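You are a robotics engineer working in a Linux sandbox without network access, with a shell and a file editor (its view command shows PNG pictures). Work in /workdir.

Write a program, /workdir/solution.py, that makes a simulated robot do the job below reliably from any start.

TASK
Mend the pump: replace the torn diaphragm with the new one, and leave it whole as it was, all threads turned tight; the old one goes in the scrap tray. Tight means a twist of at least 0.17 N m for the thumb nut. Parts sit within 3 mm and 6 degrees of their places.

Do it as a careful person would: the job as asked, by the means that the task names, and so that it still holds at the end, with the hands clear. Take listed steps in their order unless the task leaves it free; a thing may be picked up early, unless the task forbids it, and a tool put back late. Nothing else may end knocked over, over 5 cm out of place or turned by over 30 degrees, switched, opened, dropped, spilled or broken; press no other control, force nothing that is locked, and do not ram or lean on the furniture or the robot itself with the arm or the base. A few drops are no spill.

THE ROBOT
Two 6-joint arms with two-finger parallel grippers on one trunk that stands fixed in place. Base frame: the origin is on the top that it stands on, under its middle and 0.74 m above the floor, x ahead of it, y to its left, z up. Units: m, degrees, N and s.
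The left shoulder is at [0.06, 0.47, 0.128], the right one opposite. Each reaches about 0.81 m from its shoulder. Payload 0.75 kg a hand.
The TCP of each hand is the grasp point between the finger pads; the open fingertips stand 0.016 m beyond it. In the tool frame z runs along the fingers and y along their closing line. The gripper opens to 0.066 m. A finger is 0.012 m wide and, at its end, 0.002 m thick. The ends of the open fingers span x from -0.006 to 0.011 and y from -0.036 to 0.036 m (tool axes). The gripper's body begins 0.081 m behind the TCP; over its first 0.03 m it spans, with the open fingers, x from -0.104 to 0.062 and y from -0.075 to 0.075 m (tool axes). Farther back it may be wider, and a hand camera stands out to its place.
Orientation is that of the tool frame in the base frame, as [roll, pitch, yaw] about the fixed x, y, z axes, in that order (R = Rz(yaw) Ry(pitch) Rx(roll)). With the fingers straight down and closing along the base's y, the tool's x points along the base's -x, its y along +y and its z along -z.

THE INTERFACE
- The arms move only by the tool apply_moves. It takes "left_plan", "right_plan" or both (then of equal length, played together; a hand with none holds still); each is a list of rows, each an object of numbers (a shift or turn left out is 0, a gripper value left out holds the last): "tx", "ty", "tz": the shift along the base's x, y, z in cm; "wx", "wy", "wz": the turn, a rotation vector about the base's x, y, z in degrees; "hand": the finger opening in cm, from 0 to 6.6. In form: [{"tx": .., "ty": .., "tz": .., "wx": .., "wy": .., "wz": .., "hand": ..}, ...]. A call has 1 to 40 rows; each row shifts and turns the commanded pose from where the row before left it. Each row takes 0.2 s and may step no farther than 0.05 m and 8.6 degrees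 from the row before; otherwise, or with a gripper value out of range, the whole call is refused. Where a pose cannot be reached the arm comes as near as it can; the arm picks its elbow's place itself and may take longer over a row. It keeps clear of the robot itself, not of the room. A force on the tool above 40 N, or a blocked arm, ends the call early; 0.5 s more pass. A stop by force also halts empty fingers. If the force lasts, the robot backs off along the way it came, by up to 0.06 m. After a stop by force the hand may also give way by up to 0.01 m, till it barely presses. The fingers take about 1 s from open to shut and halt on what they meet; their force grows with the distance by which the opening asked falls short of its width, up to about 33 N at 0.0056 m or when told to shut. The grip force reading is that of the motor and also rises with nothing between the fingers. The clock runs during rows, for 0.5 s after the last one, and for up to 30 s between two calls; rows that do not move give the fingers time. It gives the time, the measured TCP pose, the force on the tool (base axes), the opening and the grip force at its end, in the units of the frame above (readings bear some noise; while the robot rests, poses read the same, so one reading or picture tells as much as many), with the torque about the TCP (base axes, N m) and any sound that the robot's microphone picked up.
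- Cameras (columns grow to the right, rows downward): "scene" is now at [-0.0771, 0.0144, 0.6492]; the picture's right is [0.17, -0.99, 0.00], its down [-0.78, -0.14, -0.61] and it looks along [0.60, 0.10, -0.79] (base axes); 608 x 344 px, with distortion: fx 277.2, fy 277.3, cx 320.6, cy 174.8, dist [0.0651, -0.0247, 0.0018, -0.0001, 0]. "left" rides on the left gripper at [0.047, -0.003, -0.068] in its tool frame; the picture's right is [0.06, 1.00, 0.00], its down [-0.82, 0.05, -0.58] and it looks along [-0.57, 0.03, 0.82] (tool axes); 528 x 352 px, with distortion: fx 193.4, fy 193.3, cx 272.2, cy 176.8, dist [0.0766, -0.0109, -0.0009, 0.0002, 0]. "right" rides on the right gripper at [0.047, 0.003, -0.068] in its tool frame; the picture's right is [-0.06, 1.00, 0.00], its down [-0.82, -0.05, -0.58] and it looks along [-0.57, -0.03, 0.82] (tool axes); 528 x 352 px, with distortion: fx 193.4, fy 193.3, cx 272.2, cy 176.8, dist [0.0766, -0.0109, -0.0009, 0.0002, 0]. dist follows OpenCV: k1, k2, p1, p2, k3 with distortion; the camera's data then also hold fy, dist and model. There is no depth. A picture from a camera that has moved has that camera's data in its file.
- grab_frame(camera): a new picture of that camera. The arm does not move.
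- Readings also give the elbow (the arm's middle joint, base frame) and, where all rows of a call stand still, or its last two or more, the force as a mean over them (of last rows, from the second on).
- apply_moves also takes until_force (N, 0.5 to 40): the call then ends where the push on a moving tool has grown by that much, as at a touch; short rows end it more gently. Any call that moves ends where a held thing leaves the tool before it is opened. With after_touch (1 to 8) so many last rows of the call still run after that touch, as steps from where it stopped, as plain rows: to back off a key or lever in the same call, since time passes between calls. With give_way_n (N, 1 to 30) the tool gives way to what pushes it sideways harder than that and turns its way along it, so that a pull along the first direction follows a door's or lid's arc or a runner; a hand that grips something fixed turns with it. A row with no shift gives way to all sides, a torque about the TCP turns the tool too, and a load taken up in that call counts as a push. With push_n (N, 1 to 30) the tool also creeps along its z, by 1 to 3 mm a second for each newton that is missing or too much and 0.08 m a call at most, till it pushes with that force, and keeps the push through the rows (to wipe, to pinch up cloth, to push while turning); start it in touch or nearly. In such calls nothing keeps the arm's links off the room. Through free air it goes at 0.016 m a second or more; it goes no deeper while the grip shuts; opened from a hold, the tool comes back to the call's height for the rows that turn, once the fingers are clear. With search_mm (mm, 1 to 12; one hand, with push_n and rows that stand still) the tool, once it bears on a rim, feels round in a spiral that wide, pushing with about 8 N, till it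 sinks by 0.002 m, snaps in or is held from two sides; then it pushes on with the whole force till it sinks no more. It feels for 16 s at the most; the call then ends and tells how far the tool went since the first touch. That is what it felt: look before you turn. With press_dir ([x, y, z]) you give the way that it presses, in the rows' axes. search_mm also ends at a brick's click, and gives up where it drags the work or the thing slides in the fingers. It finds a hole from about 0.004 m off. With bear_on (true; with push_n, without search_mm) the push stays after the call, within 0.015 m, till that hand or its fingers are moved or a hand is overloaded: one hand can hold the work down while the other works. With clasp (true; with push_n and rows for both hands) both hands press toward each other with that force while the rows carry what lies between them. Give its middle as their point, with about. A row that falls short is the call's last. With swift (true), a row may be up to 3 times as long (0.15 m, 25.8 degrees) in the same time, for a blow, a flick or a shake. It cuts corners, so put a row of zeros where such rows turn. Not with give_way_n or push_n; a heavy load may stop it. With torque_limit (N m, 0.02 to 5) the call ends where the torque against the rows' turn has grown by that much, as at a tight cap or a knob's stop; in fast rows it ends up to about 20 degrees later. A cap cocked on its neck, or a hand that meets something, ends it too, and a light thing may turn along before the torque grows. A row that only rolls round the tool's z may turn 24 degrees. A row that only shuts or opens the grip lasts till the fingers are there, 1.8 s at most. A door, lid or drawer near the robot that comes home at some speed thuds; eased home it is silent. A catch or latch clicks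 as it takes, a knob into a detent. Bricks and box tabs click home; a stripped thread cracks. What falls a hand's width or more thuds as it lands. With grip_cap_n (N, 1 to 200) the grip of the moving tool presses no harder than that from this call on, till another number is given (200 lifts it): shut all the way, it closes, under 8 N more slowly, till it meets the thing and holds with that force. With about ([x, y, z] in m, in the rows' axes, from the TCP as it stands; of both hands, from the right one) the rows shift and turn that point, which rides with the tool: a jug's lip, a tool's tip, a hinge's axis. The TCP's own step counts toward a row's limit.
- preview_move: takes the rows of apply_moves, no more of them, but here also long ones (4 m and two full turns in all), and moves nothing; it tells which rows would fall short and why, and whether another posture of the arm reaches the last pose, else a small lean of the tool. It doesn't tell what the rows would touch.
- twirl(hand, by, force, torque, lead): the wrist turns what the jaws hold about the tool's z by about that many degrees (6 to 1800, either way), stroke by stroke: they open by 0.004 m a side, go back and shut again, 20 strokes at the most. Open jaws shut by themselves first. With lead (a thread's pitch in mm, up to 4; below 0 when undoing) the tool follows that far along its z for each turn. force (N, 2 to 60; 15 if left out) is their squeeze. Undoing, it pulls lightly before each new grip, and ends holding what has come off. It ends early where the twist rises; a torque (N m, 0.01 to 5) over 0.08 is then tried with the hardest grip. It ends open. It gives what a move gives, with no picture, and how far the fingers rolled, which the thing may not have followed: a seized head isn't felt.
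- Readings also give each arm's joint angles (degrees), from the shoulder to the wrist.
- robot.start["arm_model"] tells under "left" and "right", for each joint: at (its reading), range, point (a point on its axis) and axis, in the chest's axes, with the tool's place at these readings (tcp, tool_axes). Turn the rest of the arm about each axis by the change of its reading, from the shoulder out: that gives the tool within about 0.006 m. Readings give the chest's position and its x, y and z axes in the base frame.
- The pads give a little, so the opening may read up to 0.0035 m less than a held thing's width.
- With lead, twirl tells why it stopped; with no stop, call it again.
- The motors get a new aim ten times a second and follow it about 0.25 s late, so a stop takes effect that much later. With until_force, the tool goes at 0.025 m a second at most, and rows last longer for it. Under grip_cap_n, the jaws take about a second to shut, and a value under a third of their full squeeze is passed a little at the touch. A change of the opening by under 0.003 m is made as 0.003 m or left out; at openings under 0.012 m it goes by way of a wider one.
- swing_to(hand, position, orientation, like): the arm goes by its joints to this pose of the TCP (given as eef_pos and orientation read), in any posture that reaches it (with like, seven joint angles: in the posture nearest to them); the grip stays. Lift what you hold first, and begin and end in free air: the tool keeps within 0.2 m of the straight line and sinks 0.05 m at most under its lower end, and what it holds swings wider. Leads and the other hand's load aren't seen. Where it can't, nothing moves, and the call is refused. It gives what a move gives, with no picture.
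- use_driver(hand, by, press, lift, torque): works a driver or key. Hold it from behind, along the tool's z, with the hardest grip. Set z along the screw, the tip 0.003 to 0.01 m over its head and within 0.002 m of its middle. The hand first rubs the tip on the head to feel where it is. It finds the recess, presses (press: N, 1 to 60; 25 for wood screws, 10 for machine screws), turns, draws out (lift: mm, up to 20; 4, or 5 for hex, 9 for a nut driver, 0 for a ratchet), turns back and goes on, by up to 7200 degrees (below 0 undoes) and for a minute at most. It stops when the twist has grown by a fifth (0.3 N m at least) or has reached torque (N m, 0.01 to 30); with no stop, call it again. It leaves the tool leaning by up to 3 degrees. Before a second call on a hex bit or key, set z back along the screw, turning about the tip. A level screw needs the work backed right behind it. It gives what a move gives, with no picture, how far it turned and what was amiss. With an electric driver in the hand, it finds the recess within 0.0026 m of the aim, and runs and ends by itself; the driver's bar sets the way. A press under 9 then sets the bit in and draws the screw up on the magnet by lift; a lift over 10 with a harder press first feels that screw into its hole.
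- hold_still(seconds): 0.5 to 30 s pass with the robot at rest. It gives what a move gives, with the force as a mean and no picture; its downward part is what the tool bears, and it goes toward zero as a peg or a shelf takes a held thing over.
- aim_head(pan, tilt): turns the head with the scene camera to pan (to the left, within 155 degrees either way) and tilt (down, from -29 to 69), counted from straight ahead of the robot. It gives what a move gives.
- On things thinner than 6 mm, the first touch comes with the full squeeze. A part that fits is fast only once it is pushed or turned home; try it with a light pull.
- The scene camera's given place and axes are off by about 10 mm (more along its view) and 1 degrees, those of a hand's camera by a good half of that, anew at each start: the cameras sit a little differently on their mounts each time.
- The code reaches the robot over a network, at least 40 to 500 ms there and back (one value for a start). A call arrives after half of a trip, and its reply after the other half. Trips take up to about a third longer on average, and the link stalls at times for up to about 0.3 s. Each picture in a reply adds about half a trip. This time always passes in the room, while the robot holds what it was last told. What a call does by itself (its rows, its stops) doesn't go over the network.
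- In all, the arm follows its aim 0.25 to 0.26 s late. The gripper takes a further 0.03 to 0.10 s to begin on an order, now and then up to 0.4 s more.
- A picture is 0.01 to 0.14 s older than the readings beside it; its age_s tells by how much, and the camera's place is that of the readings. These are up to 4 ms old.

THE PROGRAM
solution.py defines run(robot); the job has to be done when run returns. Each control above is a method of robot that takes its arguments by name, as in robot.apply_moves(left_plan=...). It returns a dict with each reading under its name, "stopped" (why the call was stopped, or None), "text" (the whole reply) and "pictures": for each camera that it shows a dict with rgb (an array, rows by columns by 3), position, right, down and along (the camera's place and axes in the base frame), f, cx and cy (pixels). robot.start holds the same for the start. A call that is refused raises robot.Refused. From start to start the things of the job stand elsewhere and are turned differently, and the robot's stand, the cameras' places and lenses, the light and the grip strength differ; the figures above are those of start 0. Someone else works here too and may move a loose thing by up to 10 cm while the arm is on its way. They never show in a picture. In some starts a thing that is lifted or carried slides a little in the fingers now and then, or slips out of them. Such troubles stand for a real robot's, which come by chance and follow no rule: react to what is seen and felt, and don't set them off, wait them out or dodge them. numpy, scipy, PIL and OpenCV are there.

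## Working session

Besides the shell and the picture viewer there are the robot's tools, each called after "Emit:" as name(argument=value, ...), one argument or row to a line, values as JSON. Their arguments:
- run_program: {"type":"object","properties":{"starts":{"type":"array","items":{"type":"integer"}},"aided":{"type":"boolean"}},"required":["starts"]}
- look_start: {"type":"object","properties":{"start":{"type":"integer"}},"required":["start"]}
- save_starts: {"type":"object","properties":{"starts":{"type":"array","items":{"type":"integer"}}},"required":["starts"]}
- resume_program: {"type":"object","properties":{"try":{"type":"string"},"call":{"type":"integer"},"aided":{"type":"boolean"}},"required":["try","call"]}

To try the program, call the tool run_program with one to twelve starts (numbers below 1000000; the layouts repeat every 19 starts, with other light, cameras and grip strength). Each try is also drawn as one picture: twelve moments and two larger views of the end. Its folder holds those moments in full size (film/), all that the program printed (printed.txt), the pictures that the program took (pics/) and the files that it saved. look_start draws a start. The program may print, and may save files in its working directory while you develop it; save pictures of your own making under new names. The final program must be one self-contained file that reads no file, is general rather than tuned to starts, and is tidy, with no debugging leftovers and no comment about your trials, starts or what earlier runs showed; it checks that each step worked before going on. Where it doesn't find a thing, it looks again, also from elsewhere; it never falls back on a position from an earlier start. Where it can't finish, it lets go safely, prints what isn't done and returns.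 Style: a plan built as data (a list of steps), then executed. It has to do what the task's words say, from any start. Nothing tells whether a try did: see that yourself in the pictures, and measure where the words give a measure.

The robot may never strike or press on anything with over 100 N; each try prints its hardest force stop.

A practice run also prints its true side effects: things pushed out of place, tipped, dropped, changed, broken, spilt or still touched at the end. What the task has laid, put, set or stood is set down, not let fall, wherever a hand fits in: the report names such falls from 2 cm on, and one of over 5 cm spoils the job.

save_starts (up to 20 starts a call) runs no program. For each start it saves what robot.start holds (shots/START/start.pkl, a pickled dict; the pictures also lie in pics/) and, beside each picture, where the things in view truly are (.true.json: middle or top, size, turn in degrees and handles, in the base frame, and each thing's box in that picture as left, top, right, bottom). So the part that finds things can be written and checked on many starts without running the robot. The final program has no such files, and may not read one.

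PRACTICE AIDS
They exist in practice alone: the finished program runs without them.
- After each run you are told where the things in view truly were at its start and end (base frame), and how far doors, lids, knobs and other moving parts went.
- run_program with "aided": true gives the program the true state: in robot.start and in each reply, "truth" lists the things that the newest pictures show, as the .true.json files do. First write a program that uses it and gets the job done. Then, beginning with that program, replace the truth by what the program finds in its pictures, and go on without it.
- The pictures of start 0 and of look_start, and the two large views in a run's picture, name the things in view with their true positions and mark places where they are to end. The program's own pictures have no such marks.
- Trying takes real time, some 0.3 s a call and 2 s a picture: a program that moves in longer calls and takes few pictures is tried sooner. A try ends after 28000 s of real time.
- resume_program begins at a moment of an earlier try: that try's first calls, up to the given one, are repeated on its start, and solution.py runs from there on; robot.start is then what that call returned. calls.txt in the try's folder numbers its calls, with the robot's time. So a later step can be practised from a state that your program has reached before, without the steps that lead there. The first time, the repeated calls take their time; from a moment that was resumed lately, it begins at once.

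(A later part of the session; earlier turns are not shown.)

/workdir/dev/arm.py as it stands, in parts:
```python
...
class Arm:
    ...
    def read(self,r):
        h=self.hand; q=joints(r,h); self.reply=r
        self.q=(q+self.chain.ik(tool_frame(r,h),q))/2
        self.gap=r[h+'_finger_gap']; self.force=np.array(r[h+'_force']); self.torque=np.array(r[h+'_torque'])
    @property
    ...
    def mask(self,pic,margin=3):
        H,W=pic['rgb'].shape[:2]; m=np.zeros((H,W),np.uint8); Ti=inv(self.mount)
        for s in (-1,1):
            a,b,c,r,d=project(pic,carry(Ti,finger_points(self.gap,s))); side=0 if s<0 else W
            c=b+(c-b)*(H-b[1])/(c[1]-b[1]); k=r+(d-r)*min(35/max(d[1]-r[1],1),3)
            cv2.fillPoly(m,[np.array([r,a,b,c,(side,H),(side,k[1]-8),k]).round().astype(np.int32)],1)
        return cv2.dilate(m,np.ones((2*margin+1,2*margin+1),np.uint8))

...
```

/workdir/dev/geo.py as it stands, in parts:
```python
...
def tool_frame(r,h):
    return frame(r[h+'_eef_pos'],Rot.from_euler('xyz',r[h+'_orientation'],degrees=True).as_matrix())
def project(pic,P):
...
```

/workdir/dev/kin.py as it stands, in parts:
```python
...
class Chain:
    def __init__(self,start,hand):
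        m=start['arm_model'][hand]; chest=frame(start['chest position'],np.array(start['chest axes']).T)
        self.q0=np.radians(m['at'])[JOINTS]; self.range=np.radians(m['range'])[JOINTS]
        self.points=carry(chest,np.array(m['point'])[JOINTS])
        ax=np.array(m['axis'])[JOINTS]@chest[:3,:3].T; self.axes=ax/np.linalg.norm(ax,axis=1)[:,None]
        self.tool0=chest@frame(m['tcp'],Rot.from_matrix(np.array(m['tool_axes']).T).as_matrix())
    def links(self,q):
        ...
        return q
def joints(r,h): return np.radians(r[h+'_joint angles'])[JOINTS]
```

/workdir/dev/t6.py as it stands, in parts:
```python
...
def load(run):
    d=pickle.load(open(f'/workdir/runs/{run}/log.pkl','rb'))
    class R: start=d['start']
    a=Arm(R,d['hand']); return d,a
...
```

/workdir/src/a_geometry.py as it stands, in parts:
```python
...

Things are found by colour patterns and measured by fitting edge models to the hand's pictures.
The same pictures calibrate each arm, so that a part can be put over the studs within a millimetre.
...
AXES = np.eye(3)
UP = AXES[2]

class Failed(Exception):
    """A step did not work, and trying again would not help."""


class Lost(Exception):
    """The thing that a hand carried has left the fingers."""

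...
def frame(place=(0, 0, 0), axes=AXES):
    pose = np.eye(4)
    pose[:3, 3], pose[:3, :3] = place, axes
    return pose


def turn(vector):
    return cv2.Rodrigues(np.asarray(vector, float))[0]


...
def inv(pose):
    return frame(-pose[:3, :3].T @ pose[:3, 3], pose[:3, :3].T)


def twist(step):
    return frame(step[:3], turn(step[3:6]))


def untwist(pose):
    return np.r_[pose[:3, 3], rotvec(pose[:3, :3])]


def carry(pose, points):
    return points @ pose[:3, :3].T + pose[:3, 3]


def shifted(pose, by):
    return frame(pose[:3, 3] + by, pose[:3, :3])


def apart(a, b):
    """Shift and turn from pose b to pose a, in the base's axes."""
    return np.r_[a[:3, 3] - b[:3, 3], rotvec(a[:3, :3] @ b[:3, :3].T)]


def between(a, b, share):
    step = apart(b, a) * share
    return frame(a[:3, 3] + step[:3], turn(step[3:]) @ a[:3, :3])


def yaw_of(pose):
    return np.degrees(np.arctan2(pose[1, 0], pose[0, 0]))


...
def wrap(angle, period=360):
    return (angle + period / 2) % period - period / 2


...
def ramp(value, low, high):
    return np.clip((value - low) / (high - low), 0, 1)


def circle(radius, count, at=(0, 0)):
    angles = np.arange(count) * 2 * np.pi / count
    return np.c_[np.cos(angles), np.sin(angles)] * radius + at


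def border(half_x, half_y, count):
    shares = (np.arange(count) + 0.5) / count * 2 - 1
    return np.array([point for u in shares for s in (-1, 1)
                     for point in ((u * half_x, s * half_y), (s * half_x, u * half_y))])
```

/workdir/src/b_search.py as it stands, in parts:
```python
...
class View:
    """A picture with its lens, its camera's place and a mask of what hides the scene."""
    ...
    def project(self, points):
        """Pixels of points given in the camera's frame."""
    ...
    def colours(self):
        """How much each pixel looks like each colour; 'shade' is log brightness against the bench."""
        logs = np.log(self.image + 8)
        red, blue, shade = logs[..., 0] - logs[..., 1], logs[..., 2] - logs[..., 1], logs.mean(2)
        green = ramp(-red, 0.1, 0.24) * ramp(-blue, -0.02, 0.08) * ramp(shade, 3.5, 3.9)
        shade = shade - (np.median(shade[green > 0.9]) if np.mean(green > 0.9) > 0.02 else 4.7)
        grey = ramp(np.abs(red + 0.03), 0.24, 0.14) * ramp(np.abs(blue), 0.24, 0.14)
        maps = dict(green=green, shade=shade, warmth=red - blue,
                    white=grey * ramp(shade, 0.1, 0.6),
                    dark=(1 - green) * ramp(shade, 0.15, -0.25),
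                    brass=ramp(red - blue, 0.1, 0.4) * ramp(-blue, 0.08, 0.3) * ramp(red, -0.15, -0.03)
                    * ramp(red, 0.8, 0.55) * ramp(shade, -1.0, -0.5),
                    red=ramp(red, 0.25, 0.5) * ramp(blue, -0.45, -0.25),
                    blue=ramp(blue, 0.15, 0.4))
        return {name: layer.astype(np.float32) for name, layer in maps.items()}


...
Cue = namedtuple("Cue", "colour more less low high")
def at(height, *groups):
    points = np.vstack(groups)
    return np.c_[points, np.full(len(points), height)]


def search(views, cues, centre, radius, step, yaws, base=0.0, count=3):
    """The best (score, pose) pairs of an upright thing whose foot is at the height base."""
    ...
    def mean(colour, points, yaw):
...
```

View /tmp/m.png

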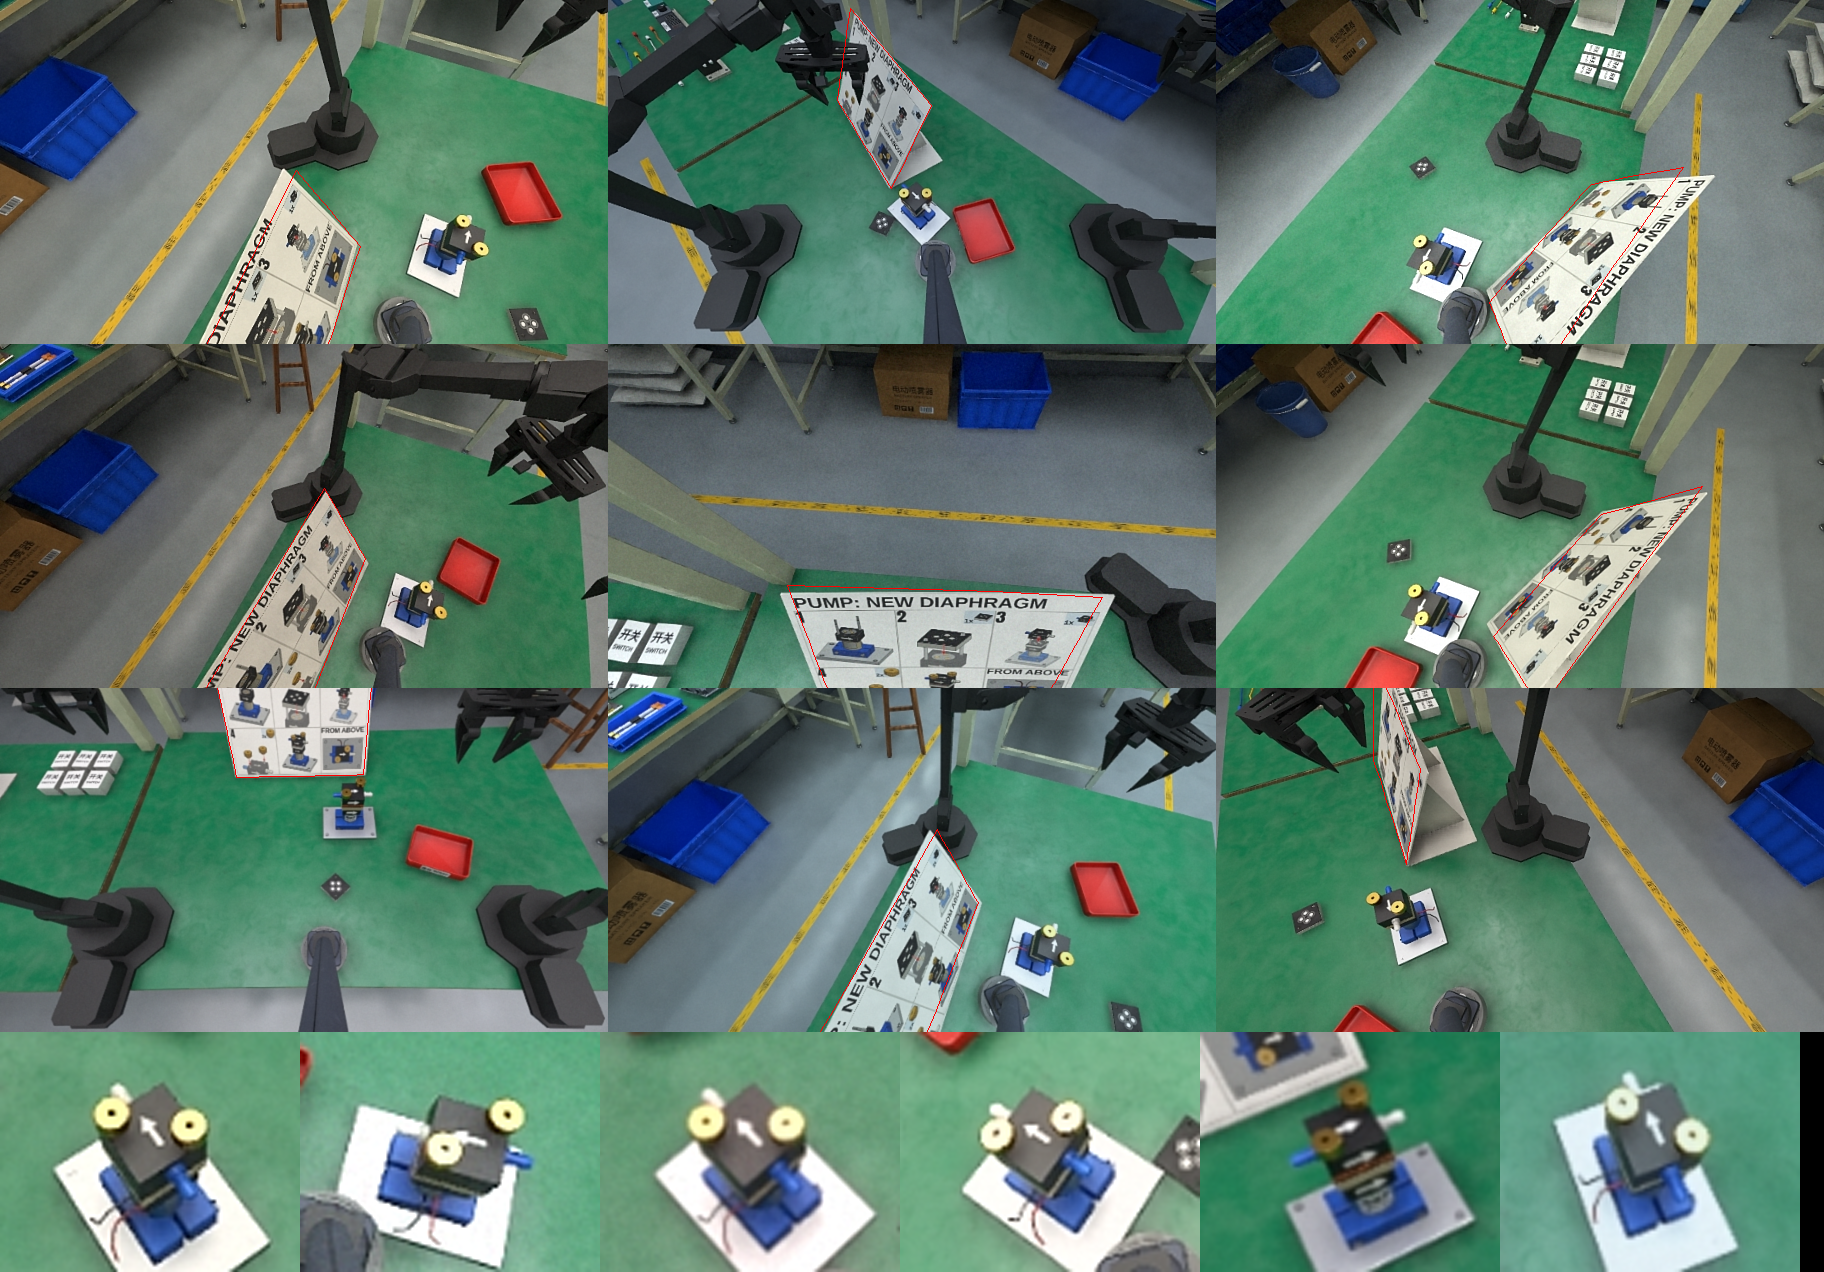

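```bash
cd /workdir/src; rm d_parts_cues.py; python - <<'E'
s=open('b_search.py').read()
s=s.replace('''                    blue=ramp(blue, 0.15, 0.4))
''','''                    blue=ramp(blue, 0.15, 0.4))
        maps["metal"] = np.maximum(maps["brass"], (1 - green) * ramp(shade, 0.3, 0.6))
''')
open('b_search.py','w').write(s)
E
cat > c_edges.py <<'E'
# ---------------------------------------------------------------- edge models

class Shape:
    """Boxes, cylinders and flat marks, with the points on their edges that a camera may see."""

    def __init__(self, *members):
        self.boxes, self.cylinders, self.flanks, self.edges = [], [], [], np.zeros((0, 14))
        for shape, offset in members:
            self.boxes += [(centre + offset, half) for centre, half in shape.boxes]
            self.cylinders += [(centre + offset, *rest) for centre, *rest in shape.cylinders]
            self.flanks += [(centre + offset, *rest) for centre, *rest in shape.flanks]
            self.edges = np.vstack([self.edges, shape.edges + np.r_[offset, np.zeros(11)]])

    def add_edge(self, points, along, face_a, face_b, rounding=0.0, crease=True):
        columns = [np.broadcast_to(c, (len(points), np.shape(c)[-1]))
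                   for c in (points, along, face_a, face_b, [rounding, crease])]
        self.edges = np.vstack([self.edges, np.hstack(columns)])
        return self

    def box(self, half_x, half_y, foot, top, counts, rounding=0.0, edges="tbv", creases="tbv"):
        """Edges are t(op), b(ottom) and v(ertical); those without a crease show only in outline."""
        centre, half = UP * (foot + top) / 2, np.array([half_x, half_y, (top - foot) / 2])
        self.boxes.append((centre, half))
        for a, side_b, side_c in product(range(3), (-1, 1), (-1, 1)):
            face_b, face_c = side_b * AXES[(a + 1) % 3], side_c * AXES[(a + 2) % 3]
            sort = "v" if a == 2 else "t" if (face_b + face_c)[2] > 0 else "b"
            if sort in edges:
                shares = np.linspace(-1, 1, counts[a] + 2)[1:-1, None]
                points = centre + (face_b + face_c) * (half - rounding) + shares * AXES[a] * half
                self.add_edge(points, AXES[a], face_b, face_c, rounding, sort in creases)
        return self

    def ring(self, centre, radius, count, face=UP, rim=False):
        outward = at(0, circle(1, count))
        return self.add_edge(centre + radius * outward, np.cross(UP, outward), face, outward if rim else face)

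    def cylinder(self, centre, radius, half, axis=2, rim=0, flank=0):
        centre = np.array(centre, float)
        self.cylinders.append((centre, radius, half, axis))
        if flank:
            self.flanks.append((centre, radius, half, flank))
        for face in (UP, -UP) if rim else ():
            self.ring(centre + face * half, radius, rim, face, True)
        return self

    def line(self, a, b, count, face=UP):
        along = np.subtract(b, a)
        return self.add_edge(np.linspace(a, b, count + 2)[1:-1], along / np.linalg.norm(along), face, face)

    def solids(self):
        """Centre, half size and rounding of boxes that enclose the shape."""
        return [(centre, half, 0.0) for centre, half in self.boxes] + [
            (centre, np.where(AXES[axis], max(half - 0.4 * radius, 0), 0), radius)
            for centre, radius, half, axis in self.cylinders]

    def outline(self, eye):
        """Points and directions of the edges that face the eye."""
        points, along, face_a, face_b, rounding, crease = np.split(self.edges, [3, 6, 9, 12, 13], 1)
        sight = eye - points
        sees_a, sees_b = (sight * face_a).sum(1) > 0, (sight * face_b).sum(1) > 0
        outward = np.cross(along, sight)
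        outward *= np.sign((outward * (face_a + face_b)).sum(1))[:, None]
        outward /= np.linalg.norm(outward, axis=1)[:, None] + 1e-12
        both = sees_a & sees_b
        shown = (sees_a ^ sees_b) | (both & (crease[:, 0] > 0))
        points = [(points + rounding * np.where(both[:, None], (face_a + face_b) * 0.707, outward))[shown]]
        along = [along[shown]]
        for centre, radius, half, count in self.flanks:
            toward = (eye - centre) * (1 - UP)
            near = radius / (np.linalg.norm(toward) + 1e-9)
            for side in (-1, 1) if near < 0.66 else ():
                touch = near * (near * toward + side * np.sqrt(1 - near ** 2) * np.cross(UP, toward))
                points.append(centre + touch + np.linspace(-half, half, count + 2)[1:-1, None] * UP)
                along.append(np.tile(UP, (count, 1)))
        return np.vstack(points), np.vstack(along)

    def hides(self, eye, points, grow=-0.0004):
        """Which of the points lie in or behind this shape, seen from the eye."""
        ray = points - eye
        ray = np.where(np.abs(ray) < 1e-9, 1e-9, ray)
        end, hidden = 1 - 0.0012 / np.linalg.norm(ray, axis=1), np.zeros(len(points), bool)
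        for centre, half in self.boxes:
            a, b = (centre - half - grow - eye) / ray, (centre + half + grow - eye) / ray
            enter, leave = np.minimum(a, b).max(1), np.maximum(a, b).min(1)
            hidden |= (enter < leave) & (enter < end) & (leave > 0)
        for centre, radius, half, axis in self.cylinders:
            flat, offset = 1 - AXES[axis], eye - centre
            square, mixed = ray ** 2 @ flat, ray @ (offset * flat)
            root = np.sqrt(np.maximum(mixed ** 2 - square * (offset ** 2 @ flat - (radius + grow) ** 2), 0))
            a, b = (-half - grow - offset[axis]) / ray[:, axis], (half + grow - offset[axis]) / ray[:, axis]
            enter = np.maximum((-mixed - root) / square, np.minimum(a, b))
            leave = np.minimum((-mixed + root) / square, np.maximum(a, b))
            hidden |= (enter < leave) & (enter < end) & (leave > 0)
        return hidden


def visible_edges(view, shape, pose, covers):
    """Points, pixels and pixel normals of the edges of a shape at a pose in the camera's frame."""
    eye = inv(pose)[:3, 3]
    points, along = shape.outline(eye)
    seen = carry(pose, points)
    pixels = view.project(seen)
    tangent = view.project(carry(pose, points + 1e-4 * along)) - pixels
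    length = np.linalg.norm(tangent, axis=1)
    keep = (seen[:, 2] > 0.015) & (pixels > 3).all(1) & (pixels < (view.width - 4, view.height - 4)).all(1)
    keep &= (length * seen[:, 2] > 0.25e-4 * view.picture["f"]) & ~shape.hides(eye, points)
    for cover, cover_pose in covers:
        keep &= ~cover.hides(inv(cover_pose)[:3, 3], carry(inv(cover_pose), seen), 0.0005)
    keep[keep] = view.mask[tuple(np.rint(pixels[keep]).astype(int).T[::-1])] == 0
    return points[keep], pixels[keep], tangent[keep, ::-1] * (1, -1) / length[keep, None]


def nearest_edges(image, pixels, normals, reach):
    """Along each normal, the offset and strength of the likeliest edge in the picture."""
    steps = np.arange(-reach - 1.5, reach + 1.51, 0.5)
    lines = pixels[:, None] + steps[:, None] * normals[:, None]
    profile = sum(cv2.remap(image, (lines + k * normals[:, None, ::-1] * (1, -1)).astype(np.float32), None,
                            cv2.INTER_CUBIC, borderMode=cv2.BORDER_REPLICATE) for k in (-1, 0, 1)) / 3
    slope = np.linalg.norm(profile[:, 2:] - profile[:, :-2], axis=2)
    left, middle, right, steps = slope[:, :-2], slope[:, 1:-1], slope[:, 2:], steps[2:-2]
    score = ((middle >= left) & (middle > right)) * np.sqrt(middle) * np.exp(-0.5 * (steps / (0.8 * reach)) ** 2)
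    pick = np.arange(len(pixels)), score.argmax(1)
    curve = np.minimum(left[pick] - 2 * middle[pick] + right[pick], -1e-6)
    offsets = steps[pick[1]] + 0.5 * np.clip(0.5 * (left[pick] - right[pick]) / curve, -1, 1)
    return offsets, middle[pick] * (score[pick] > 0)


def slopes(function, size):
    """Jacobian at zero."""
    value = function(np.zeros(size))
    return np.stack([(function(step) - value) * 1e5 for step in np.eye(size) * 1e-5], -1)


Fit = namedtuple("Fit", "quality pose information")


def fit_edges(view, shape, pose, guess, spread, reaches, covers):
    """Move a shape from a pose on to the picture's edges, held by a guess with its covariance."""
    hold = np.linalg.inv(spread)
    for reach in reaches:
        points, pixels, normals = visible_edges(view, shape, pose, covers)
        if len(points) < 20:
            return Fit(0.0, pose, None)
        offsets, strengths = nearest_edges(view.image, pixels, normals, reach)
        moves = slopes(lambda step: (view.project(carry(pose @ twist(step), points)) * normals).sum(1), 6)
        step, strayed = np.zeros(6), untwist(inv(guess) @ pose)
        for scale in (0.9, 0.5, 0.3, 0.3):
            misses = (offsets - moves @ step) / max(scale * reach, 0.4)
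            weighted = moves.T * ramp(strengths, 2, 12) / (1 + misses ** 2) ** 2
            step = np.linalg.solve(weighted @ moves + hold, weighted @ offsets - hold @ strayed)
        pose = pose @ twist(step)
    return Fit(np.mean((np.abs(offsets - moves @ step) < 0.8) & (strengths > 4)), pose, weighted @ moves)


def measure(view, shape, guess, spread, covers=(), pinned=None, tries=16):
    """The best fit from several starts; pinned points are known to show near where the guess has them."""
    scatter = spread
    if pinned is not None:
        moves = slopes(lambda step: view.project(carry(guess @ twist(step), pinned)).ravel(), 6)
        scatter = np.linalg.inv(np.linalg.inv(spread) + moves.T @ moves / 2.0 ** 2)
    chance, best = np.random.default_rng(0), Fit(0.0, guess, None)
    for attempt in range(tries):
        start = guess @ twist(np.linalg.cholesky(scatter) @ chance.normal(size=6) * (attempt > 1))
        reaches = (8, 6, 4, 3, 2, 1.5, 1.5) if attempt % 2 else (4, 3, 2, 1.5, 1.5)
        fit = fit_edges(view, shape, start, guess, spread, reaches, covers)
        best = max(best, fit, key=lambda f: f.quality)
        if attempt and best.quality > 0.9 - 0.02 * min(attempt, 8):
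            break
    return best


E
cat > d_parts.py <<'E'
# ---------------------------------------------------------------- the things
# Each thing's frame has its origin under its middle. The pump's x runs along the arrow on its head.

STUD, STUD_TIP = 0.0185, 0.149
DIAPHRAGM_SEAT, HEAD_SEAT = UP * 0.098, UP * 0.110
NUT_SEATS = [np.array([side * STUD, side * STUD, 0.138]) for side in (-1, 1)]
THREAD_LENGTH, THREAD_TURNS = 0.005, 6.25
DISCS = circle(0.0107, 4)


def stand_shape():
    shape = Shape().box(0.0745, 0.0545, 0, 0.012, (30, 22, 2), 0.001, edges="tb")
    shape.box(0.04, 0.0295, 0.012, 0.036, (16, 12, 4), 0.002, creases="b")
    shape.cylinder((0, 0, 0.055), 0.017, 0.019, flank=8)
    shape.box(0.024, 0.024, 0.074, 0.098, (12, 12, 5), 0.0015, creases="")
    for x, y, _ in NUT_SEATS:
        shape.cylinder((x, y, 0.123), 0.0025, 0.025, flank=12)
    return shape


def diaphragm_shape():
    shape = Shape().box(0.027, 0.027, 0.0107, 0.012, (14, 14, 1), edges="tb", creases="b")
    shape.box(0.027, 0.027, 0, 0.0107, (10, 10, 2), edges="bv", creases="")
    for centre in at(0.012, DISCS):
        shape.ring(centre, 0.004, 12)
    return shape


def head_shape():
    shape = Shape().box(0.027, 0.027, 0, 0.028, (14, 14, 7), creases="t")
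    for side in (-1, 1):
        shape.cylinder((side * 0.038, 0, 0.014), 0.006, 0.011, axis=0)
        shape.ring((side * STUD, side * STUD, 0.028), 0.0033, 12)
        arrow = at(0.028, [(-0.0122, 0), (-0.0122, 0.002), (0.0025, 0.002), (0.0025, 0.0057), (0.0128, 0)])
        for a, b, count in zip(arrow, arrow[1:], (1, 6, 1, 4)):
            shape.line(a * (1, side, 1), b * (1, side, 1), count)
    return shape


def nut_shape():
    shape = Shape().cylinder((0, 0, 0.01125), 0.012, 0.00525, rim=32, flank=4)
    return shape.cylinder((0, 0, 0.003), 0.006, 0.003, flank=2).ring((0, 0, 0.0165), 0.0026, 12)


def arrow_cues(top):
    shaft = at(top, [(-0.009, 0), (-0.004, 0), (0.001, 0), (0.005, 0), (0.008, 0)])
    return [Cue("shade", shaft, at(top, border(0.012, 0.011, 3)[::2]), 0.1, 0.9),
            Cue("shade", at(top, [(0.004, 0.003), (0.004, -0.003)]),
                at(top, [(-0.007, 0.004), (-0.007, -0.004)]), -0.5, 0.6)]


def square_cues(top, ground="green"):
    inside = at(top, border(0.023, 0.023, 4))
    return [Cue(ground, at(top, border(0.034, 0.034, 4)), inside, 0.2, 0.9), Cue("dark", inside, None, -0.3, 0.8)]


def disc_cues():
    plain = at(0.012, border(0.02, 0.02, 2), circle(0.015, 8)[1::2])
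    return [Cue("shade", at(0.012, [disc]), plain, 0.1, 0.6) for disc in DISCS]


def on_leaflet(across, heights):
    return np.array([(x, -0.0965 + 0.137 * z / 0.265, z) for x in across for z in heights])


def leaflet_cues():
    across, upward = np.linspace(-0.19, 0.19, 9), (0.04, 0.09, 0.14, 0.19, 0.24)
    return [Cue("white", on_leaflet(across, upward), None, 0.05, 0.7),
            Cue("green", at(0, np.c_[across, np.full(9, -0.112)]), on_leaflet(across, [0.012]), -0.2, 1),
            Cue("white", on_leaflet(across, [0.252]), on_leaflet(across, [0.285]), -0.3, 0.8)] + [
        Cue("white", on_leaflet([s * 0.198], upward), on_leaflet([s * 0.225], upward), -0.4, 0.9) for s in (-1, 1)]


def sample(view, pose, points):
    """Log colours of the picture at points of a thing whose pose is in the camera's frame."""
    pixels = view.project(carry(pose, points))[None].astype(np.float32)
    return np.log(cv2.remap(view.image, pixels, None, cv2.INTER_LINEAR, borderMode=cv2.BORDER_REPLICATE)[0] + 8)


def arrow_shown(view, pose, top=0.028):
    """How clearly the head's arrow points along x."""
    wings = at(top, [(0.0038, 0.0033), (0.0038, -0.0033), (-0.011, 0.0012), (-0.011, -0.0012)])
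    return sample(view, pose, wings).mean()


def holes_shown(view, pose):
    """How clearly the diaphragm's holes lie on the diagonal of the studs."""
    total = 0
    for x, y, _ in NUT_SEATS:
        around = np.median(sample(view, pose, at(0.012, circle(0.0052, 12, (x, y)))), axis=0)
        inside = sample(view, pose, at(0.012, circle(0.001, 4, (x, y)), circle(0.0024, 12, (x, y))))
        total += np.linalg.norm(inside - around, axis=1).mean()
    return total


# yaws: tried by the search; alike: turns that only `mark` tells apart; same: turns that change nothing;
# grasps: the hand's yaws on it; hold: the TCP's height over its foot.
Kind = namedtuple("Kind", "shape cues yaws alike mark same grasps width opening top hold")
ANY_YAW = range(0, 360, 30)
NUT = Kind(nut_shape(),
           [Cue("metal", at(0.0165, circle(0.008, 8)), at(0.0165, circle(0.017, 12)), 0.1, 0.9),
            Cue("green", at(0.012, circle(0.021, 12)), at(0.0165, circle(0.009, 8)), 0.1, 0.8),
            Cue("warmth", at(0.0165, circle(0.0105, 12)), None, -0.15, 0.2)],
           [0], [0], None, ANY_YAW, ANY_YAW, 0.023, 0.042, 0.0165, 0.020)
DIAPHRAGM = Kind(diaphragm_shape(), disc_cues() + square_cues(0.012), range(0, 90, 10),
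                 [0, 90], holes_shown, [0, 180], [0, 90, 180, 270], 0.054, 0.066, 0.012, 0.019)
HEAD = Kind(head_shape(), arrow_cues(0.028) + square_cues(0.028), range(0, 360, 10),
            [0, 180], arrow_shown, [0], [0, 180], 0.054, 0.066, 0.028, 0.027)
STAND = stand_shape()
TRAY = Shape().box(0.075, 0.06, 0, 0.03, (0, 0, 0), edges="")
TRAY_FLOOR = 0.004
PUMP_CUES = arrow_cues(0.138) + [
    Cue("metal", at(0.1545, circle(0.008, 8, seat[:2])), at(0.138, circle(0.004, 4, seat[:2] * (1, -1))), 0, 0.9)
    for seat in NUT_SEATS] + [
    Cue("white", at(0.012, border(0.066, 0.046, 4)), None, 0, 0.8),
    Cue("green", at(0.012, border(0.088, 0.068, 4)), None, 0.1, 0.9),
    Cue("blue", at(0.036, border(0.033, 0.023, 4)), None, 0, 0.5)]
TRAY_CUES = [Cue("red", at(0.03, border(0.07, 0.055, 5)), None, 0.1, 1),
             Cue("red", at(0.03, border(0.072, 0.057, 8)), at(0.03, border(0.079, 0.064, 8)), 0, 1)]


class Thing:
    """A part of the pump: on its seat there, in a hand, or loose at a pose."""

    def __init__(self, name, kind, seat=None):
        self.name, self.kind, self.seat, self.pose = name, kind, seat, None


E
cat > e_arm.py <<'E'
# ---------------------------------------------------------------- an arm

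JOINTS = [0, 1, 3, 4, 5, 6]


class Chain:
    """The kinematics of an arm's six moving joints, in radians."""

    def __init__(self, start, side):
        model = start["arm_model"][side]
        chest = frame(start["chest position"], np.array(start["chest axes"]).T)
        self.zero, self.limits = np.radians(model["at"])[JOINTS], np.radians(model["range"])[JOINTS]
        self.points = carry(chest, np.array(model["point"])[JOINTS])
        axes = np.array(model["axis"])[JOINTS] @ chest[:3, :3].T
        self.axes = axes / np.linalg.norm(axes, axis=1)[:, None]
        self.tool = chest @ frame(model["tcp"], Rotation.from_matrix(np.array(model["tool_axes"]).T).as_matrix())
        self.shoulder = self.points[1]
        self.anticlockwise = -np.sign(self.axes[5] @ self.tool[:3, 2])

    def links(self, joints):
        """The tool's pose, and a point on each joint with its axis."""
        moved, points, axes = np.eye(4), [], []
        for point, axis, angle in zip(self.points, self.axes, joints - self.zero):
            points.append(carry(moved, point))
            axes.append(moved[:3, :3] @ axis)
            rotation = turn(axis * angle)
            moved = moved @ frame(point - rotation @ point, rotation)
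        return moved @ self.tool, np.array(points), np.array(axes)

    def pose(self, joints):
        return self.links(joints)[0]

    def jacobian(self, joints):
        pose, points, axes = self.links(joints)
        return pose, np.vstack([np.cross(axes, pose[:3, 3] - points).T, axes.T])

    def solve(self, pose, joints):
        for _ in range(30):
            reached, moves = self.jacobian(joints)
            step = np.linalg.solve(moves.T @ moves + 1e-6 * np.eye(6), moves.T @ apart(pose, reached))
            joints = joints + step * 0.4 / max(np.abs(step).max(), 0.4)
            if np.abs(step).max() < 1e-5:
                break
        return joints

    def bearing(self, place):
        return np.degrees(np.arctan2(*(place - self.shoulder)[1::-1]))

    def posture(self, pose):
        """Joints with the elbow up that reach a pose with some room to spare, or None."""
        wrist = carry(pose, np.array([0, 0, -0.2]))
        if not 0.2 < np.linalg.norm(wrist - self.shoulder) < 0.597:
            return None
        joints = np.radians([self.bearing(wrist) * self.axes[0, 2], 10, 90, 0, 80, 0])
        joints[5] = np.radians(wrap(yaw_of(pose) - yaw_of(self.pose(joints)))) * self.anticlockwise
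        joints = self.solve(pose, joints)
        low, high = self.limits.T + np.radians([[6], [-6]])
        fits = np.all((low < joints) & (joints < high)) and joints[4] < np.radians(113)
        return joints if fits and np.abs(apart(pose, self.pose(joints))).max() < 1e-3 else None


class Calibration:
    """Kalman filter for what an arm's readings miss.

    Its state: joint offsets, the camera's place on the tool, and the poses of the pump and of one loose thing.
    """
    SLOTS = {"pump": slice(12, 18), "loose": slice(18, 24)}

    def __init__(self, chain, mount):
        self.chain, self.nominal_mount = chain, mount
        self.anchors = dict.fromkeys(self.SLOTS, np.eye(4))
        self.state = np.zeros(24)
        self.spread = np.diag(np.r_[0.015, 0.015, 0.015, 0.04, 0.04, 0.04, [0.005] * 3, [0.008] * 3, [0] * 12] ** 2)

    def tool(self, joints):
        return self.chain.pose(joints + self.state[:6])

    def mount(self):
        return self.nominal_mount @ twist(self.state[6:12])

    def place(self, slot):
        return self.anchors[slot] @ twist(self.state[self.SLOTS[slot]])

    def expect(self, slot, pose, height_error, lean_error):
        """Start afresh with an upright thing near this pose."""
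        part = self.SLOTS[slot]
        self.anchors = {**self.anchors, slot: pose}
        self.state[part], self.spread[part], self.spread[:, part] = 0, 0, 0
        self.spread[part, part] = np.diag(np.array([0.02, 0.02, height_error, lean_error, lean_error, 0.15]) ** 2)

    def linearise(self, slot, joints, state):
        """A slot's pose in the camera's frame (None: the tool's), its slopes, and what the state can't explain."""
        def seen(x):
            in_camera = inv(self.nominal_mount @ twist(x[6:12]))
            if slot is None:
                return in_camera
            return in_camera @ inv(self.chain.pose(joints + x[:6])) @ self.anchors[slot] @ twist(x[self.SLOTS[slot]])
        pose = seen(state)
        lever = np.eye(6)
        lever[:3, 3:] = -np.cross(AXES, (inv(pose) @ inv(self.mount()))[:3, 3]).T
        wobble = lever @ np.diag(np.repeat([0.0004, 0.0015], 3) ** 2) @ lever.T * (1 if slot else 0.01)
        return pose, slopes(lambda step: untwist(inv(pose) @ seen(state + step)), 24), wobble

    def predict(self, slot, joints):
        pose, moves, wobble = self.linearise(slot, joints, self.state)
        return pose, moves @ self.spread @ moves.T + wobble

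    def update(self, slot, joints, fit):
        state = self.state
        for _ in range(3):
            pose, moves, wobble = self.linearise(slot, joints, state)
            noise = np.linalg.inv(fit.information + np.eye(6)) + wobble
            gain = self.spread @ moves.T @ np.linalg.inv(moves @ self.spread @ moves.T + noise)
            state = self.state + gain @ (untwist(inv(pose) @ fit.pose) + moves @ (state - self.state))
        kept = np.eye(24) - gain @ moves
        self.state, self.spread = state, kept @ self.spread @ kept.T + gain @ noise @ gain.T


class Friction:
    """Kalman filter for how far each soft joint rests from its command: a sag, and a lag either way."""
    LAG = np.radians([0.15, 0.90, 0.47, 0.11, 0.15, 0.10])

    def __init__(self):
        self.state = np.r_[np.radians([0, -1, -0.25, 0, 0, 0]), self.LAG]
        self.spread = np.diag(np.radians([0.1, 0.3, 0.3, 0.15, 0.15, 0.1, 0.03, 0.1, 0.07, 0.03, 0.03, 0.03]) ** 2)

    def lead(self, way):
        return self.state[:6] + way * self.state[6:]

    def learn(self, way, travel, lead):
        far = np.abs(travel).max()
        self.spread += np.diag(np.r_[0.0003 + min(far, 0.5) * np.array([8, 20, 15, 12, 12, 6]) / 1000,
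                                     (0.005 + 0.15 * min(far, 1)) * self.LAG] ** 2)
        for joint in np.flatnonzero(way):
            moves = np.r_[np.eye(6)[joint], np.eye(6)[joint] * way]
            miss = lead[joint] - moves @ self.state
            if abs(travel[joint]) > np.radians(0.08) or miss * way[joint] > 0:
                gain = self.spread @ moves / (moves @ self.spread @ moves + np.radians(0.05) ** 2)
                self.state += gain * miss
                self.spread -= np.outer(gain, moves @ self.spread)
        self.state[6:] = np.clip(self.state[6:], 0.5 * self.LAG, 1.6 * self.LAG)


def finger_corners(gap, side):
    """Corners of a finger that the hand's camera sees, in the tool's frame."""
    corners = [(0.0088, 0, 0.016), (-0.00105, 0, 0.016), (-0.02317, 0.00619, -0.045),
               (0.00883, 0.0017, 0.016), (0.01704, 0.0199, -0.025)]
    return (corners + AXES[1] * gap / 2) * (1, side, 1)


def fingers_shape(gap):
    shape = Shape()
    for side in (-1, 1):
        corners = finger_corners(gap, side)
        for a, b, count in ((0, 1, 8), (1, 2, 40), (3, 4, 30)):
            shape.line(corners[a], corners[b], count, np.array([1, 0, -1.0]))
    return shape


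class Arm:
    """Moves one arm to where it truly is meant to be, and takes its pictures."""

    def __init__(self, robot, side):
        self.robot, self.side = robot, side
        self.chain, self.friction = Chain(robot.start, side), Friction()
        camera = View(robot.start["pictures"][side]).place
        self.calibration = Calibration(self.chain, inv(self.read_pose(robot.start)) @ camera)
        self.load = self.grip = self.command = None
        self.way = np.zeros(6)
        self.read(robot.start)

    def read_pose(self, reply):
        axes = Rotation.from_euler("xyz", reply[self.side + "_orientation"], degrees=True).as_matrix()
        return frame(reply[self.side + "_eef_pos"], axes)

    def read(self, reply):
        joints = np.radians(reply[self.side + "_joint angles"])[JOINTS]
        self.joints = (joints + self.chain.solve(self.read_pose(reply), joints)) / 2
        self.gap, self.twist = reply[self.side + "_finger_gap"], reply[self.side + "_torque"][2]

    @property
    def pose(self):
        return self.calibration.tool(self.joints)

    def posture(self, pose):
        joints = self.chain.posture(pose)
        return None if joints is None else joints - self.calibration.state[:6]

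    def take_command(self):
        """Give the arm a known command where it stands; at the start and after a stop it has none."""
        if self.command is None:
            command = self.joints + self.friction.lead(0)
            pose = self.chain.pose(command)
            self.read(self.robot.swing_to(
                hand=self.side, position=pose[:3, 3].tolist(), like=np.insert(np.degrees(command), 2, 0).tolist(),
                orientation=Rotation.from_matrix(pose[:3, :3]).as_euler("xyz", degrees=True).tolist()))
            self.command, self.way = command, np.zeros(6)

    def play(self, commands, opening=None, **options):
        """Run through joint commands, one a row. Returns False if a torque limit ended the call."""
        poses = [self.chain.pose(command) for command in [self.command, *commands]]
        rows = [dict(zip(("tx", "ty", "tz", "wx", "wy", "wz"), (apart(b, a) * np.repeat([100, 180 / np.pi], 3)).tolist()))
                for a, b in zip(poses, poses[1:])]
        if opening is not None:
            rows = [dict(row, hand=100 * opening) for row in rows]
        for first in range(0, len(rows), 40):
            self.command = None
            reply = self.robot.apply_moves(**{self.side + "_plan": rows[first:first + 40]}, **options)
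            self.read(reply)
            if self.load and self.gap < self.load.kind.width - 0.008:
                raise Lost(f"the {self.load.name} left the fingers")
            if reply["stopped"] and "torque_limit" in options:
                return False
            if reply["stopped"]:
                raise Setback(f"the {self.side} arm was stopped: {reply['stopped']}")
        self.command = commands[-1]
        return True

    def follow(self, path, free=True):
        """Lead each joint along a path by its sag and its lag; in free air, learn both on arrival."""
        self.take_command()
        before, aim, way, commands = self.joints, self.joints, np.zeros(6), []
        for joints in path:
            moving = np.abs(joints - aim) > np.radians(0.025)
            way, aim = np.where(moving, np.sign(joints - aim), way), np.where(moving, joints, aim)
            commands.append(np.where(way, aim + self.friction.lead(way), self.command))
        self.play(commands + commands[-1:] * 2)
        self.way = np.where(way, way, self.way)
        if free:
            self.friction.learn(way, self.joints - before, self.command - self.joints)

    def sweep(self, joints):
        """Go to a posture with all joints turning evenly."""
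        poses = [self.chain.pose(q) for q in np.linspace(self.joints, joints, 9)]
        steps = np.array([apart(b, a) for a, b in zip(poses, poses[1:])])
        rows = 8 * max(np.linalg.norm(steps[:, :3], axis=1).max() / 0.025,
                       np.linalg.norm(steps[:, 3:], axis=1).max() / np.radians(6))
        self.follow(np.linspace(self.joints, joints, int(rows) + 2)[1:])

    def move(self, pose, step=0.012, free=True):
        """Go to a nearby pose in a straight line."""
        start, offsets = self.pose, self.calibration.state[:6]
        way = apart(pose, start)
        rows = int(max(np.linalg.norm(way[:3]) / step, np.linalg.norm(way[3:]) / np.radians(5))) + 1
        path = [self.joints + offsets]
        for row in range(rows):
            path.append(self.chain.solve(between(start, pose, (row + 1) / rows), path[-1]))
        self.follow(path[1:] - offsets, free)

    def settle(self, pose, level=0.0004, height=0.0012):
        """Creep on to a pose, sparing the two stiff joints where the wrist can make up for them."""
        allowed = np.r_[level, level, height, [np.radians(0.4)] * 3]
        for _ in range(6):
            reached, moves = self.chain.jacobian(self.joints + self.calibration.state[:6])
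            miss, moves = apart(pose, reached) / allowed, moves / allowed[:, None]
            if np.linalg.norm(miss) < 1.4:
                return
            options = []
            for stiff in ((), (1,), (2,), (1, 2)):
                used, step = [0, *stiff, 3, 4, 5], np.zeros(6)
                step[used] = np.linalg.lstsq(moves[:, used], miss, rcond=None)[0]
                jolt = sum(np.sum((moves[:, j] * np.radians(0.05 if step[j] * self.way[j] > 0 else 0.12)) ** 2)
                           for j in stiff)
                options.append((np.sum((moves @ step - miss) ** 2) + jolt, step))
            self.follow([self.joints + min(options, key=lambda option: option[0])[1]])

    def lower(self, pose):
        """Go straight down to a pose in short steps. Returns how far above it the hand came to bear."""
        while (height := self.pose[2, 3] - pose[2, 3]) > 0.0015:
            step = np.clip(height, 0.004, 0.006)
            self.move(shifted(pose, UP * (height - step)), 0.003, free=False)
            if self.pose[2, 3] - pose[2, 3] > height - 0.3 * step:
                break
        return self.pose[2, 3] - pose[2, 3]

    def fingers(self, opening, force=None):
        """Set the fingers, with the joints eased so that the hand neither presses nor creeps."""
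        self.take_command()
        self.play([self.joints + self.friction.lead(0)])
        self.way = np.zeros(6)
        self.play([self.command] * 2, opening, **({"grip_cap_n": force} if force else {}))

    def roll(self, angle, opening=None, **options):
        """Turn the last joint alone to an angle, in degrees anticlockwise from above."""
        self.take_command()
        goal = np.r_[self.command[:5], np.radians(angle) * self.chain.anticlockwise]
        rows = int(abs(goal[5] - self.command[5]) / np.radians(23)) + 1
        first = [self.command] * (opening is not None)
        return self.play(first + list(np.linspace(self.command, goal, rows + 1)[1:]), opening, **options)

    @property
    def rolled(self):
        return np.degrees(self.joints[5]) * self.chain.anticlockwise

    def look(self):
        """A picture from the hand, with the fingers masked."""
        picture = self.robot.grab_frame(camera=self.side)["pictures"][self.side]
        mount = self.calibration.mount()
        view = View(picture, self.pose @ mount)
        for side, edge in ((-1, 0), (1, view.width)):
            tip, far_tip, root, ridge_tip, ridge = view.project(carry(inv(mount), finger_corners(self.gap, side)))
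            root = far_tip + (root - far_tip) * (view.height - far_tip[1]) / (root[1] - far_tip[1])
            knee = ridge_tip + (ridge - ridge_tip) * 35 / max(ridge[1] - ridge_tip[1], 12)
            corners = [ridge_tip, tip, far_tip, root, (edge, view.height), (edge, knee[1] - 8), knee]
            cv2.fillPoly(view.mask, [np.rint(corners).astype(np.int32)], 1)
        view.mask = cv2.dilate(view.mask, np.ones((7, 7), np.uint8))
        return view

    def covers(self):
        """What the hand holds, as it stands before the camera."""
        return [(self.load.kind.shape, inv(self.calibration.mount()) @ self.grip)] if self.load else []

    def observe(self, view, slot, shape, pinned=None, least=0.6, tries=16):
        """Fit a shape where the calibration expects it, and learn from a good fit."""
        guess, spread = self.calibration.predict(slot, self.joints)
        fit = measure(view, shape, guess, spread, self.covers(), pinned, tries)
        if fit.quality >= least:
            self.calibration.update(slot, self.joints, fit)
        return fit if fit.quality >= least else None


E
python - <<'E'
s=open('/workdir/src/a_geometry.py').read()
s=s.replace('''class Failed(Exception):
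    """A step did not work, and trying again would not help."""


class Lost(Exception):
''','''class Setback(Exception):
    """A step did not work this time."""


class Lost(Setback):
''')
open('/workdir/src/a_geometry.py','w').write(s)
E
cd /workdir/dev; cat > s3.py <<'E'
import pickle,glob,time,sys,numpy as np
np.set_printoptions(precision=3,suppress=True,linewidth=200)
for f in ('a_geometry','b_search','c_edges','d_parts','e_arm'): exec(open(f'/workdir/src/{f}.py').read())
for d in sorted(glob.glob('/workdir/runs/02[56]_*/scan.pkl'),key=lambda s:int(s.split('start')[1].split('/')[0])):
    st,L=pickle.load(open(d,'rb'))
    class R: start=st
    o=[d.split('/')[3][4:]]
    for side in ('left','right'):
        a=Arm(R,side); m=a.calibration.nominal_mount
        o.append('%s %s %s'%(st[side+'_eef_pos'],np.degrees(a.joints).round().astype(int),Rotation.from_matrix(m[:3,:3]).as_euler('xyz',degrees=True).round(1)))
    V0=View(st['pictures']['scene'])
    r=search([V0],PUMP_CUES,(.25,0),.45,.003,range(0,360,10)); r2=search([V0],DIAPHRAGM.cues,(.25,0),.55,.0025,range(0,90,10))
    print(*o,'%.2f/%.2f %.2f/%.2f'%(r[0][0],r[1][0],r2[0][0],r2[1][0]))
E
python s3.py
```

```text
start0 [0.2896, 0.3357, 0.3452] [ 30 -13  81   0 112  30] [-35.1  -0.   86.5] [0.3006, -0.4699, 0.3261] [  0 -19  91   0 109   0] [-35.1  -0.1  93.4] 0.92/0.26 0.99/0.49
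start1 [0.3437, 0.4033, 0.2909] [ 13 -11  91   0 101  13] [-35.1  -0.1  86.5] [0.3001, -0.4699, 0.3265] [  0 -19  91   0 109   0] [-35.1  -0.1  93.3] 0.93/0.39 0.93/0.51
start2 [0.2813, 0.3099, 0.3617] [ 36 -11  76   0 115  36] [-35.2   0.1  86.6] [0.3005, -0.4697, 0.3267] [  0 -19  91   0 109   0] [-35.2   0.1  93.4] 0.95/0.51 0.98/0.48
start3 [0.2928, 0.1999, 0.2899] [ 49   1  77   0 103  49] [-35.    0.   86.7] [0.3005, -0.4699, 0.327] [  0 -19  91   0 109   0] [-35.1   0.   93.5] 0.90/0.50 0.95/0.67
start5 [0.2728, 0.2263, 0.3188] [ 49  -4  77   0 107  49] [-35.1  -0.   86.6] [0.3005, -0.4696, 0.3261] [  0 -19  91   0 109   0] [-35.1   0.   93.4] 0.95/0.52 0.99/0.48
start6 [0.2667, 0.3225, 0.3597] [ 35 -14  80   0 115  35] [-35.1  -0.   86.6] [0.3007, -0.4704, 0.3263] [  0 -19  91   0 109   0] [-35.    0.   93.4] 0.93/0.43 1.00/0.50
start7 [0.3007, 0.47, 0.3265] [  0 -19  91   0 109   0] [-35.3  -0.   86.6] [0.3008, -0.4699, 0.3262] [  0 -19  91   0 109   0] [-35.2  -0.1  93.5] 0.86/0.37 0.96/0.60
start8 [0.2914, 0.2025, 0.2907] [ 49   1  77   0 103  49] [-35.    0.   86.5] [0.3008, -0.4701, 0.3266] [  0 -19  91   0 109   0] [-35.1   0.1  93.3] 0.94/0.54 1.00/0.54
start9 [0.2611, 0.3782, 0.3756] [ 25 -19  80   0 119  25] [-35.1  -0.   86.5] [0.3009, -0.47, 0.3266] [  0 -19  91   0 109   0] [-35.1  -0.1  93.4] 0.92/0.38 0.88/0.55
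start10 [0.2886, 0.3036, 0.2911] [ 36 -13  92   0 101  36] [-35.1   0.1  86.6] [0.3005, -0.4702, 0.3259] [  0 -19  91   0 109   0] [-35.1   0.1  93.4] 0.92/0.50 0.99/0.51
start11 [0.2967, 0.194, 0.2899] [ 49   3  75   0 103  49] [-35.1   0.1  86.6] [0.2864, -0.0471, 0.2885] [ 62  36  24   0 121  62] [-35.    0.   93.4] 0.90/0.38 0.99/0.57
start12 [0.3026, 0.2894, 0.3437] [ 37  -6  75   0 112  37] [-35.   -0.   86.6] [0.3006, -0.4701, 0.3258] [  0 -19  91   0 109   0] [-35.1  -0.   93.5] 0.86/0.43 1.00/0.52
start13 [0.2737, 0.2252, 0.3384] [ 49  -2  71   0 112  49] [-35.1   0.1  86.6] [0.3004, -0.4697, 0.3268] [  0 -19  91   0 109   0] [-35.1   0.1  93.4] 0.91/0.48 0.98/0.55
start14 [0.331, 0.2567, 0.2908] [ 38  -1  79   0 102  38] [-35.1  -0.   86.6] [0.3006, -0.47, 0.3269] [  0 -19  91   0 109   0] [-35.1   0.   93.4] 0.90/0.52 0.85/0.44
start15 [0.3204, 0.27, 0.2904] [ 38  -4  83   0 102  38] [-35.2   0.   86.6] [0.3007, -0.4695, 0.3263] [  0 -19  91   0 109   0] [-35.2  -0.   93.5] 0.80/0.32 0.97/0.42
start16 [0.3002, 0.4698, 0.3309] [  0 -19  90   0 110   0] [-35.   -0.   86.5] [0.2874, -0.429, 0.3343] [ 10 -20  90   0 111  10] [-35.1  -0.   93.4] 0.88/0.42 0.96/0.53
start17 [0.3971, 0.4707, 0.2876] [  0  -3  82   0 102   0] [-35.1   0.   86.6] [0.307, -0.2849, 0.2913] [ 37  -8  87   0 102  37] [-35.1   0.   93.4] 0.97/0.44 0.98/0.63
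start18 [0.3525, 0.2889, 0.2904] [ 32  -1  80   0 102  32] [-35.    0.   86.6] [0.2855, -0.0529, 0.2888] [ 62  32  30   0 118  62] [-35.    0.   93.5] 0.87/0.41 0.95/0.45
start23 [0.2999, 0.47, 0.3294] [  0 -19  90   0 110   0] [-35.1  -0.   86.6] [0.2828, -0.3083, 0.3332] [ 36 -12  83   0 110  36] [-35.1  -0.   93.5] 0.94/0.41 0.93/0.68
```

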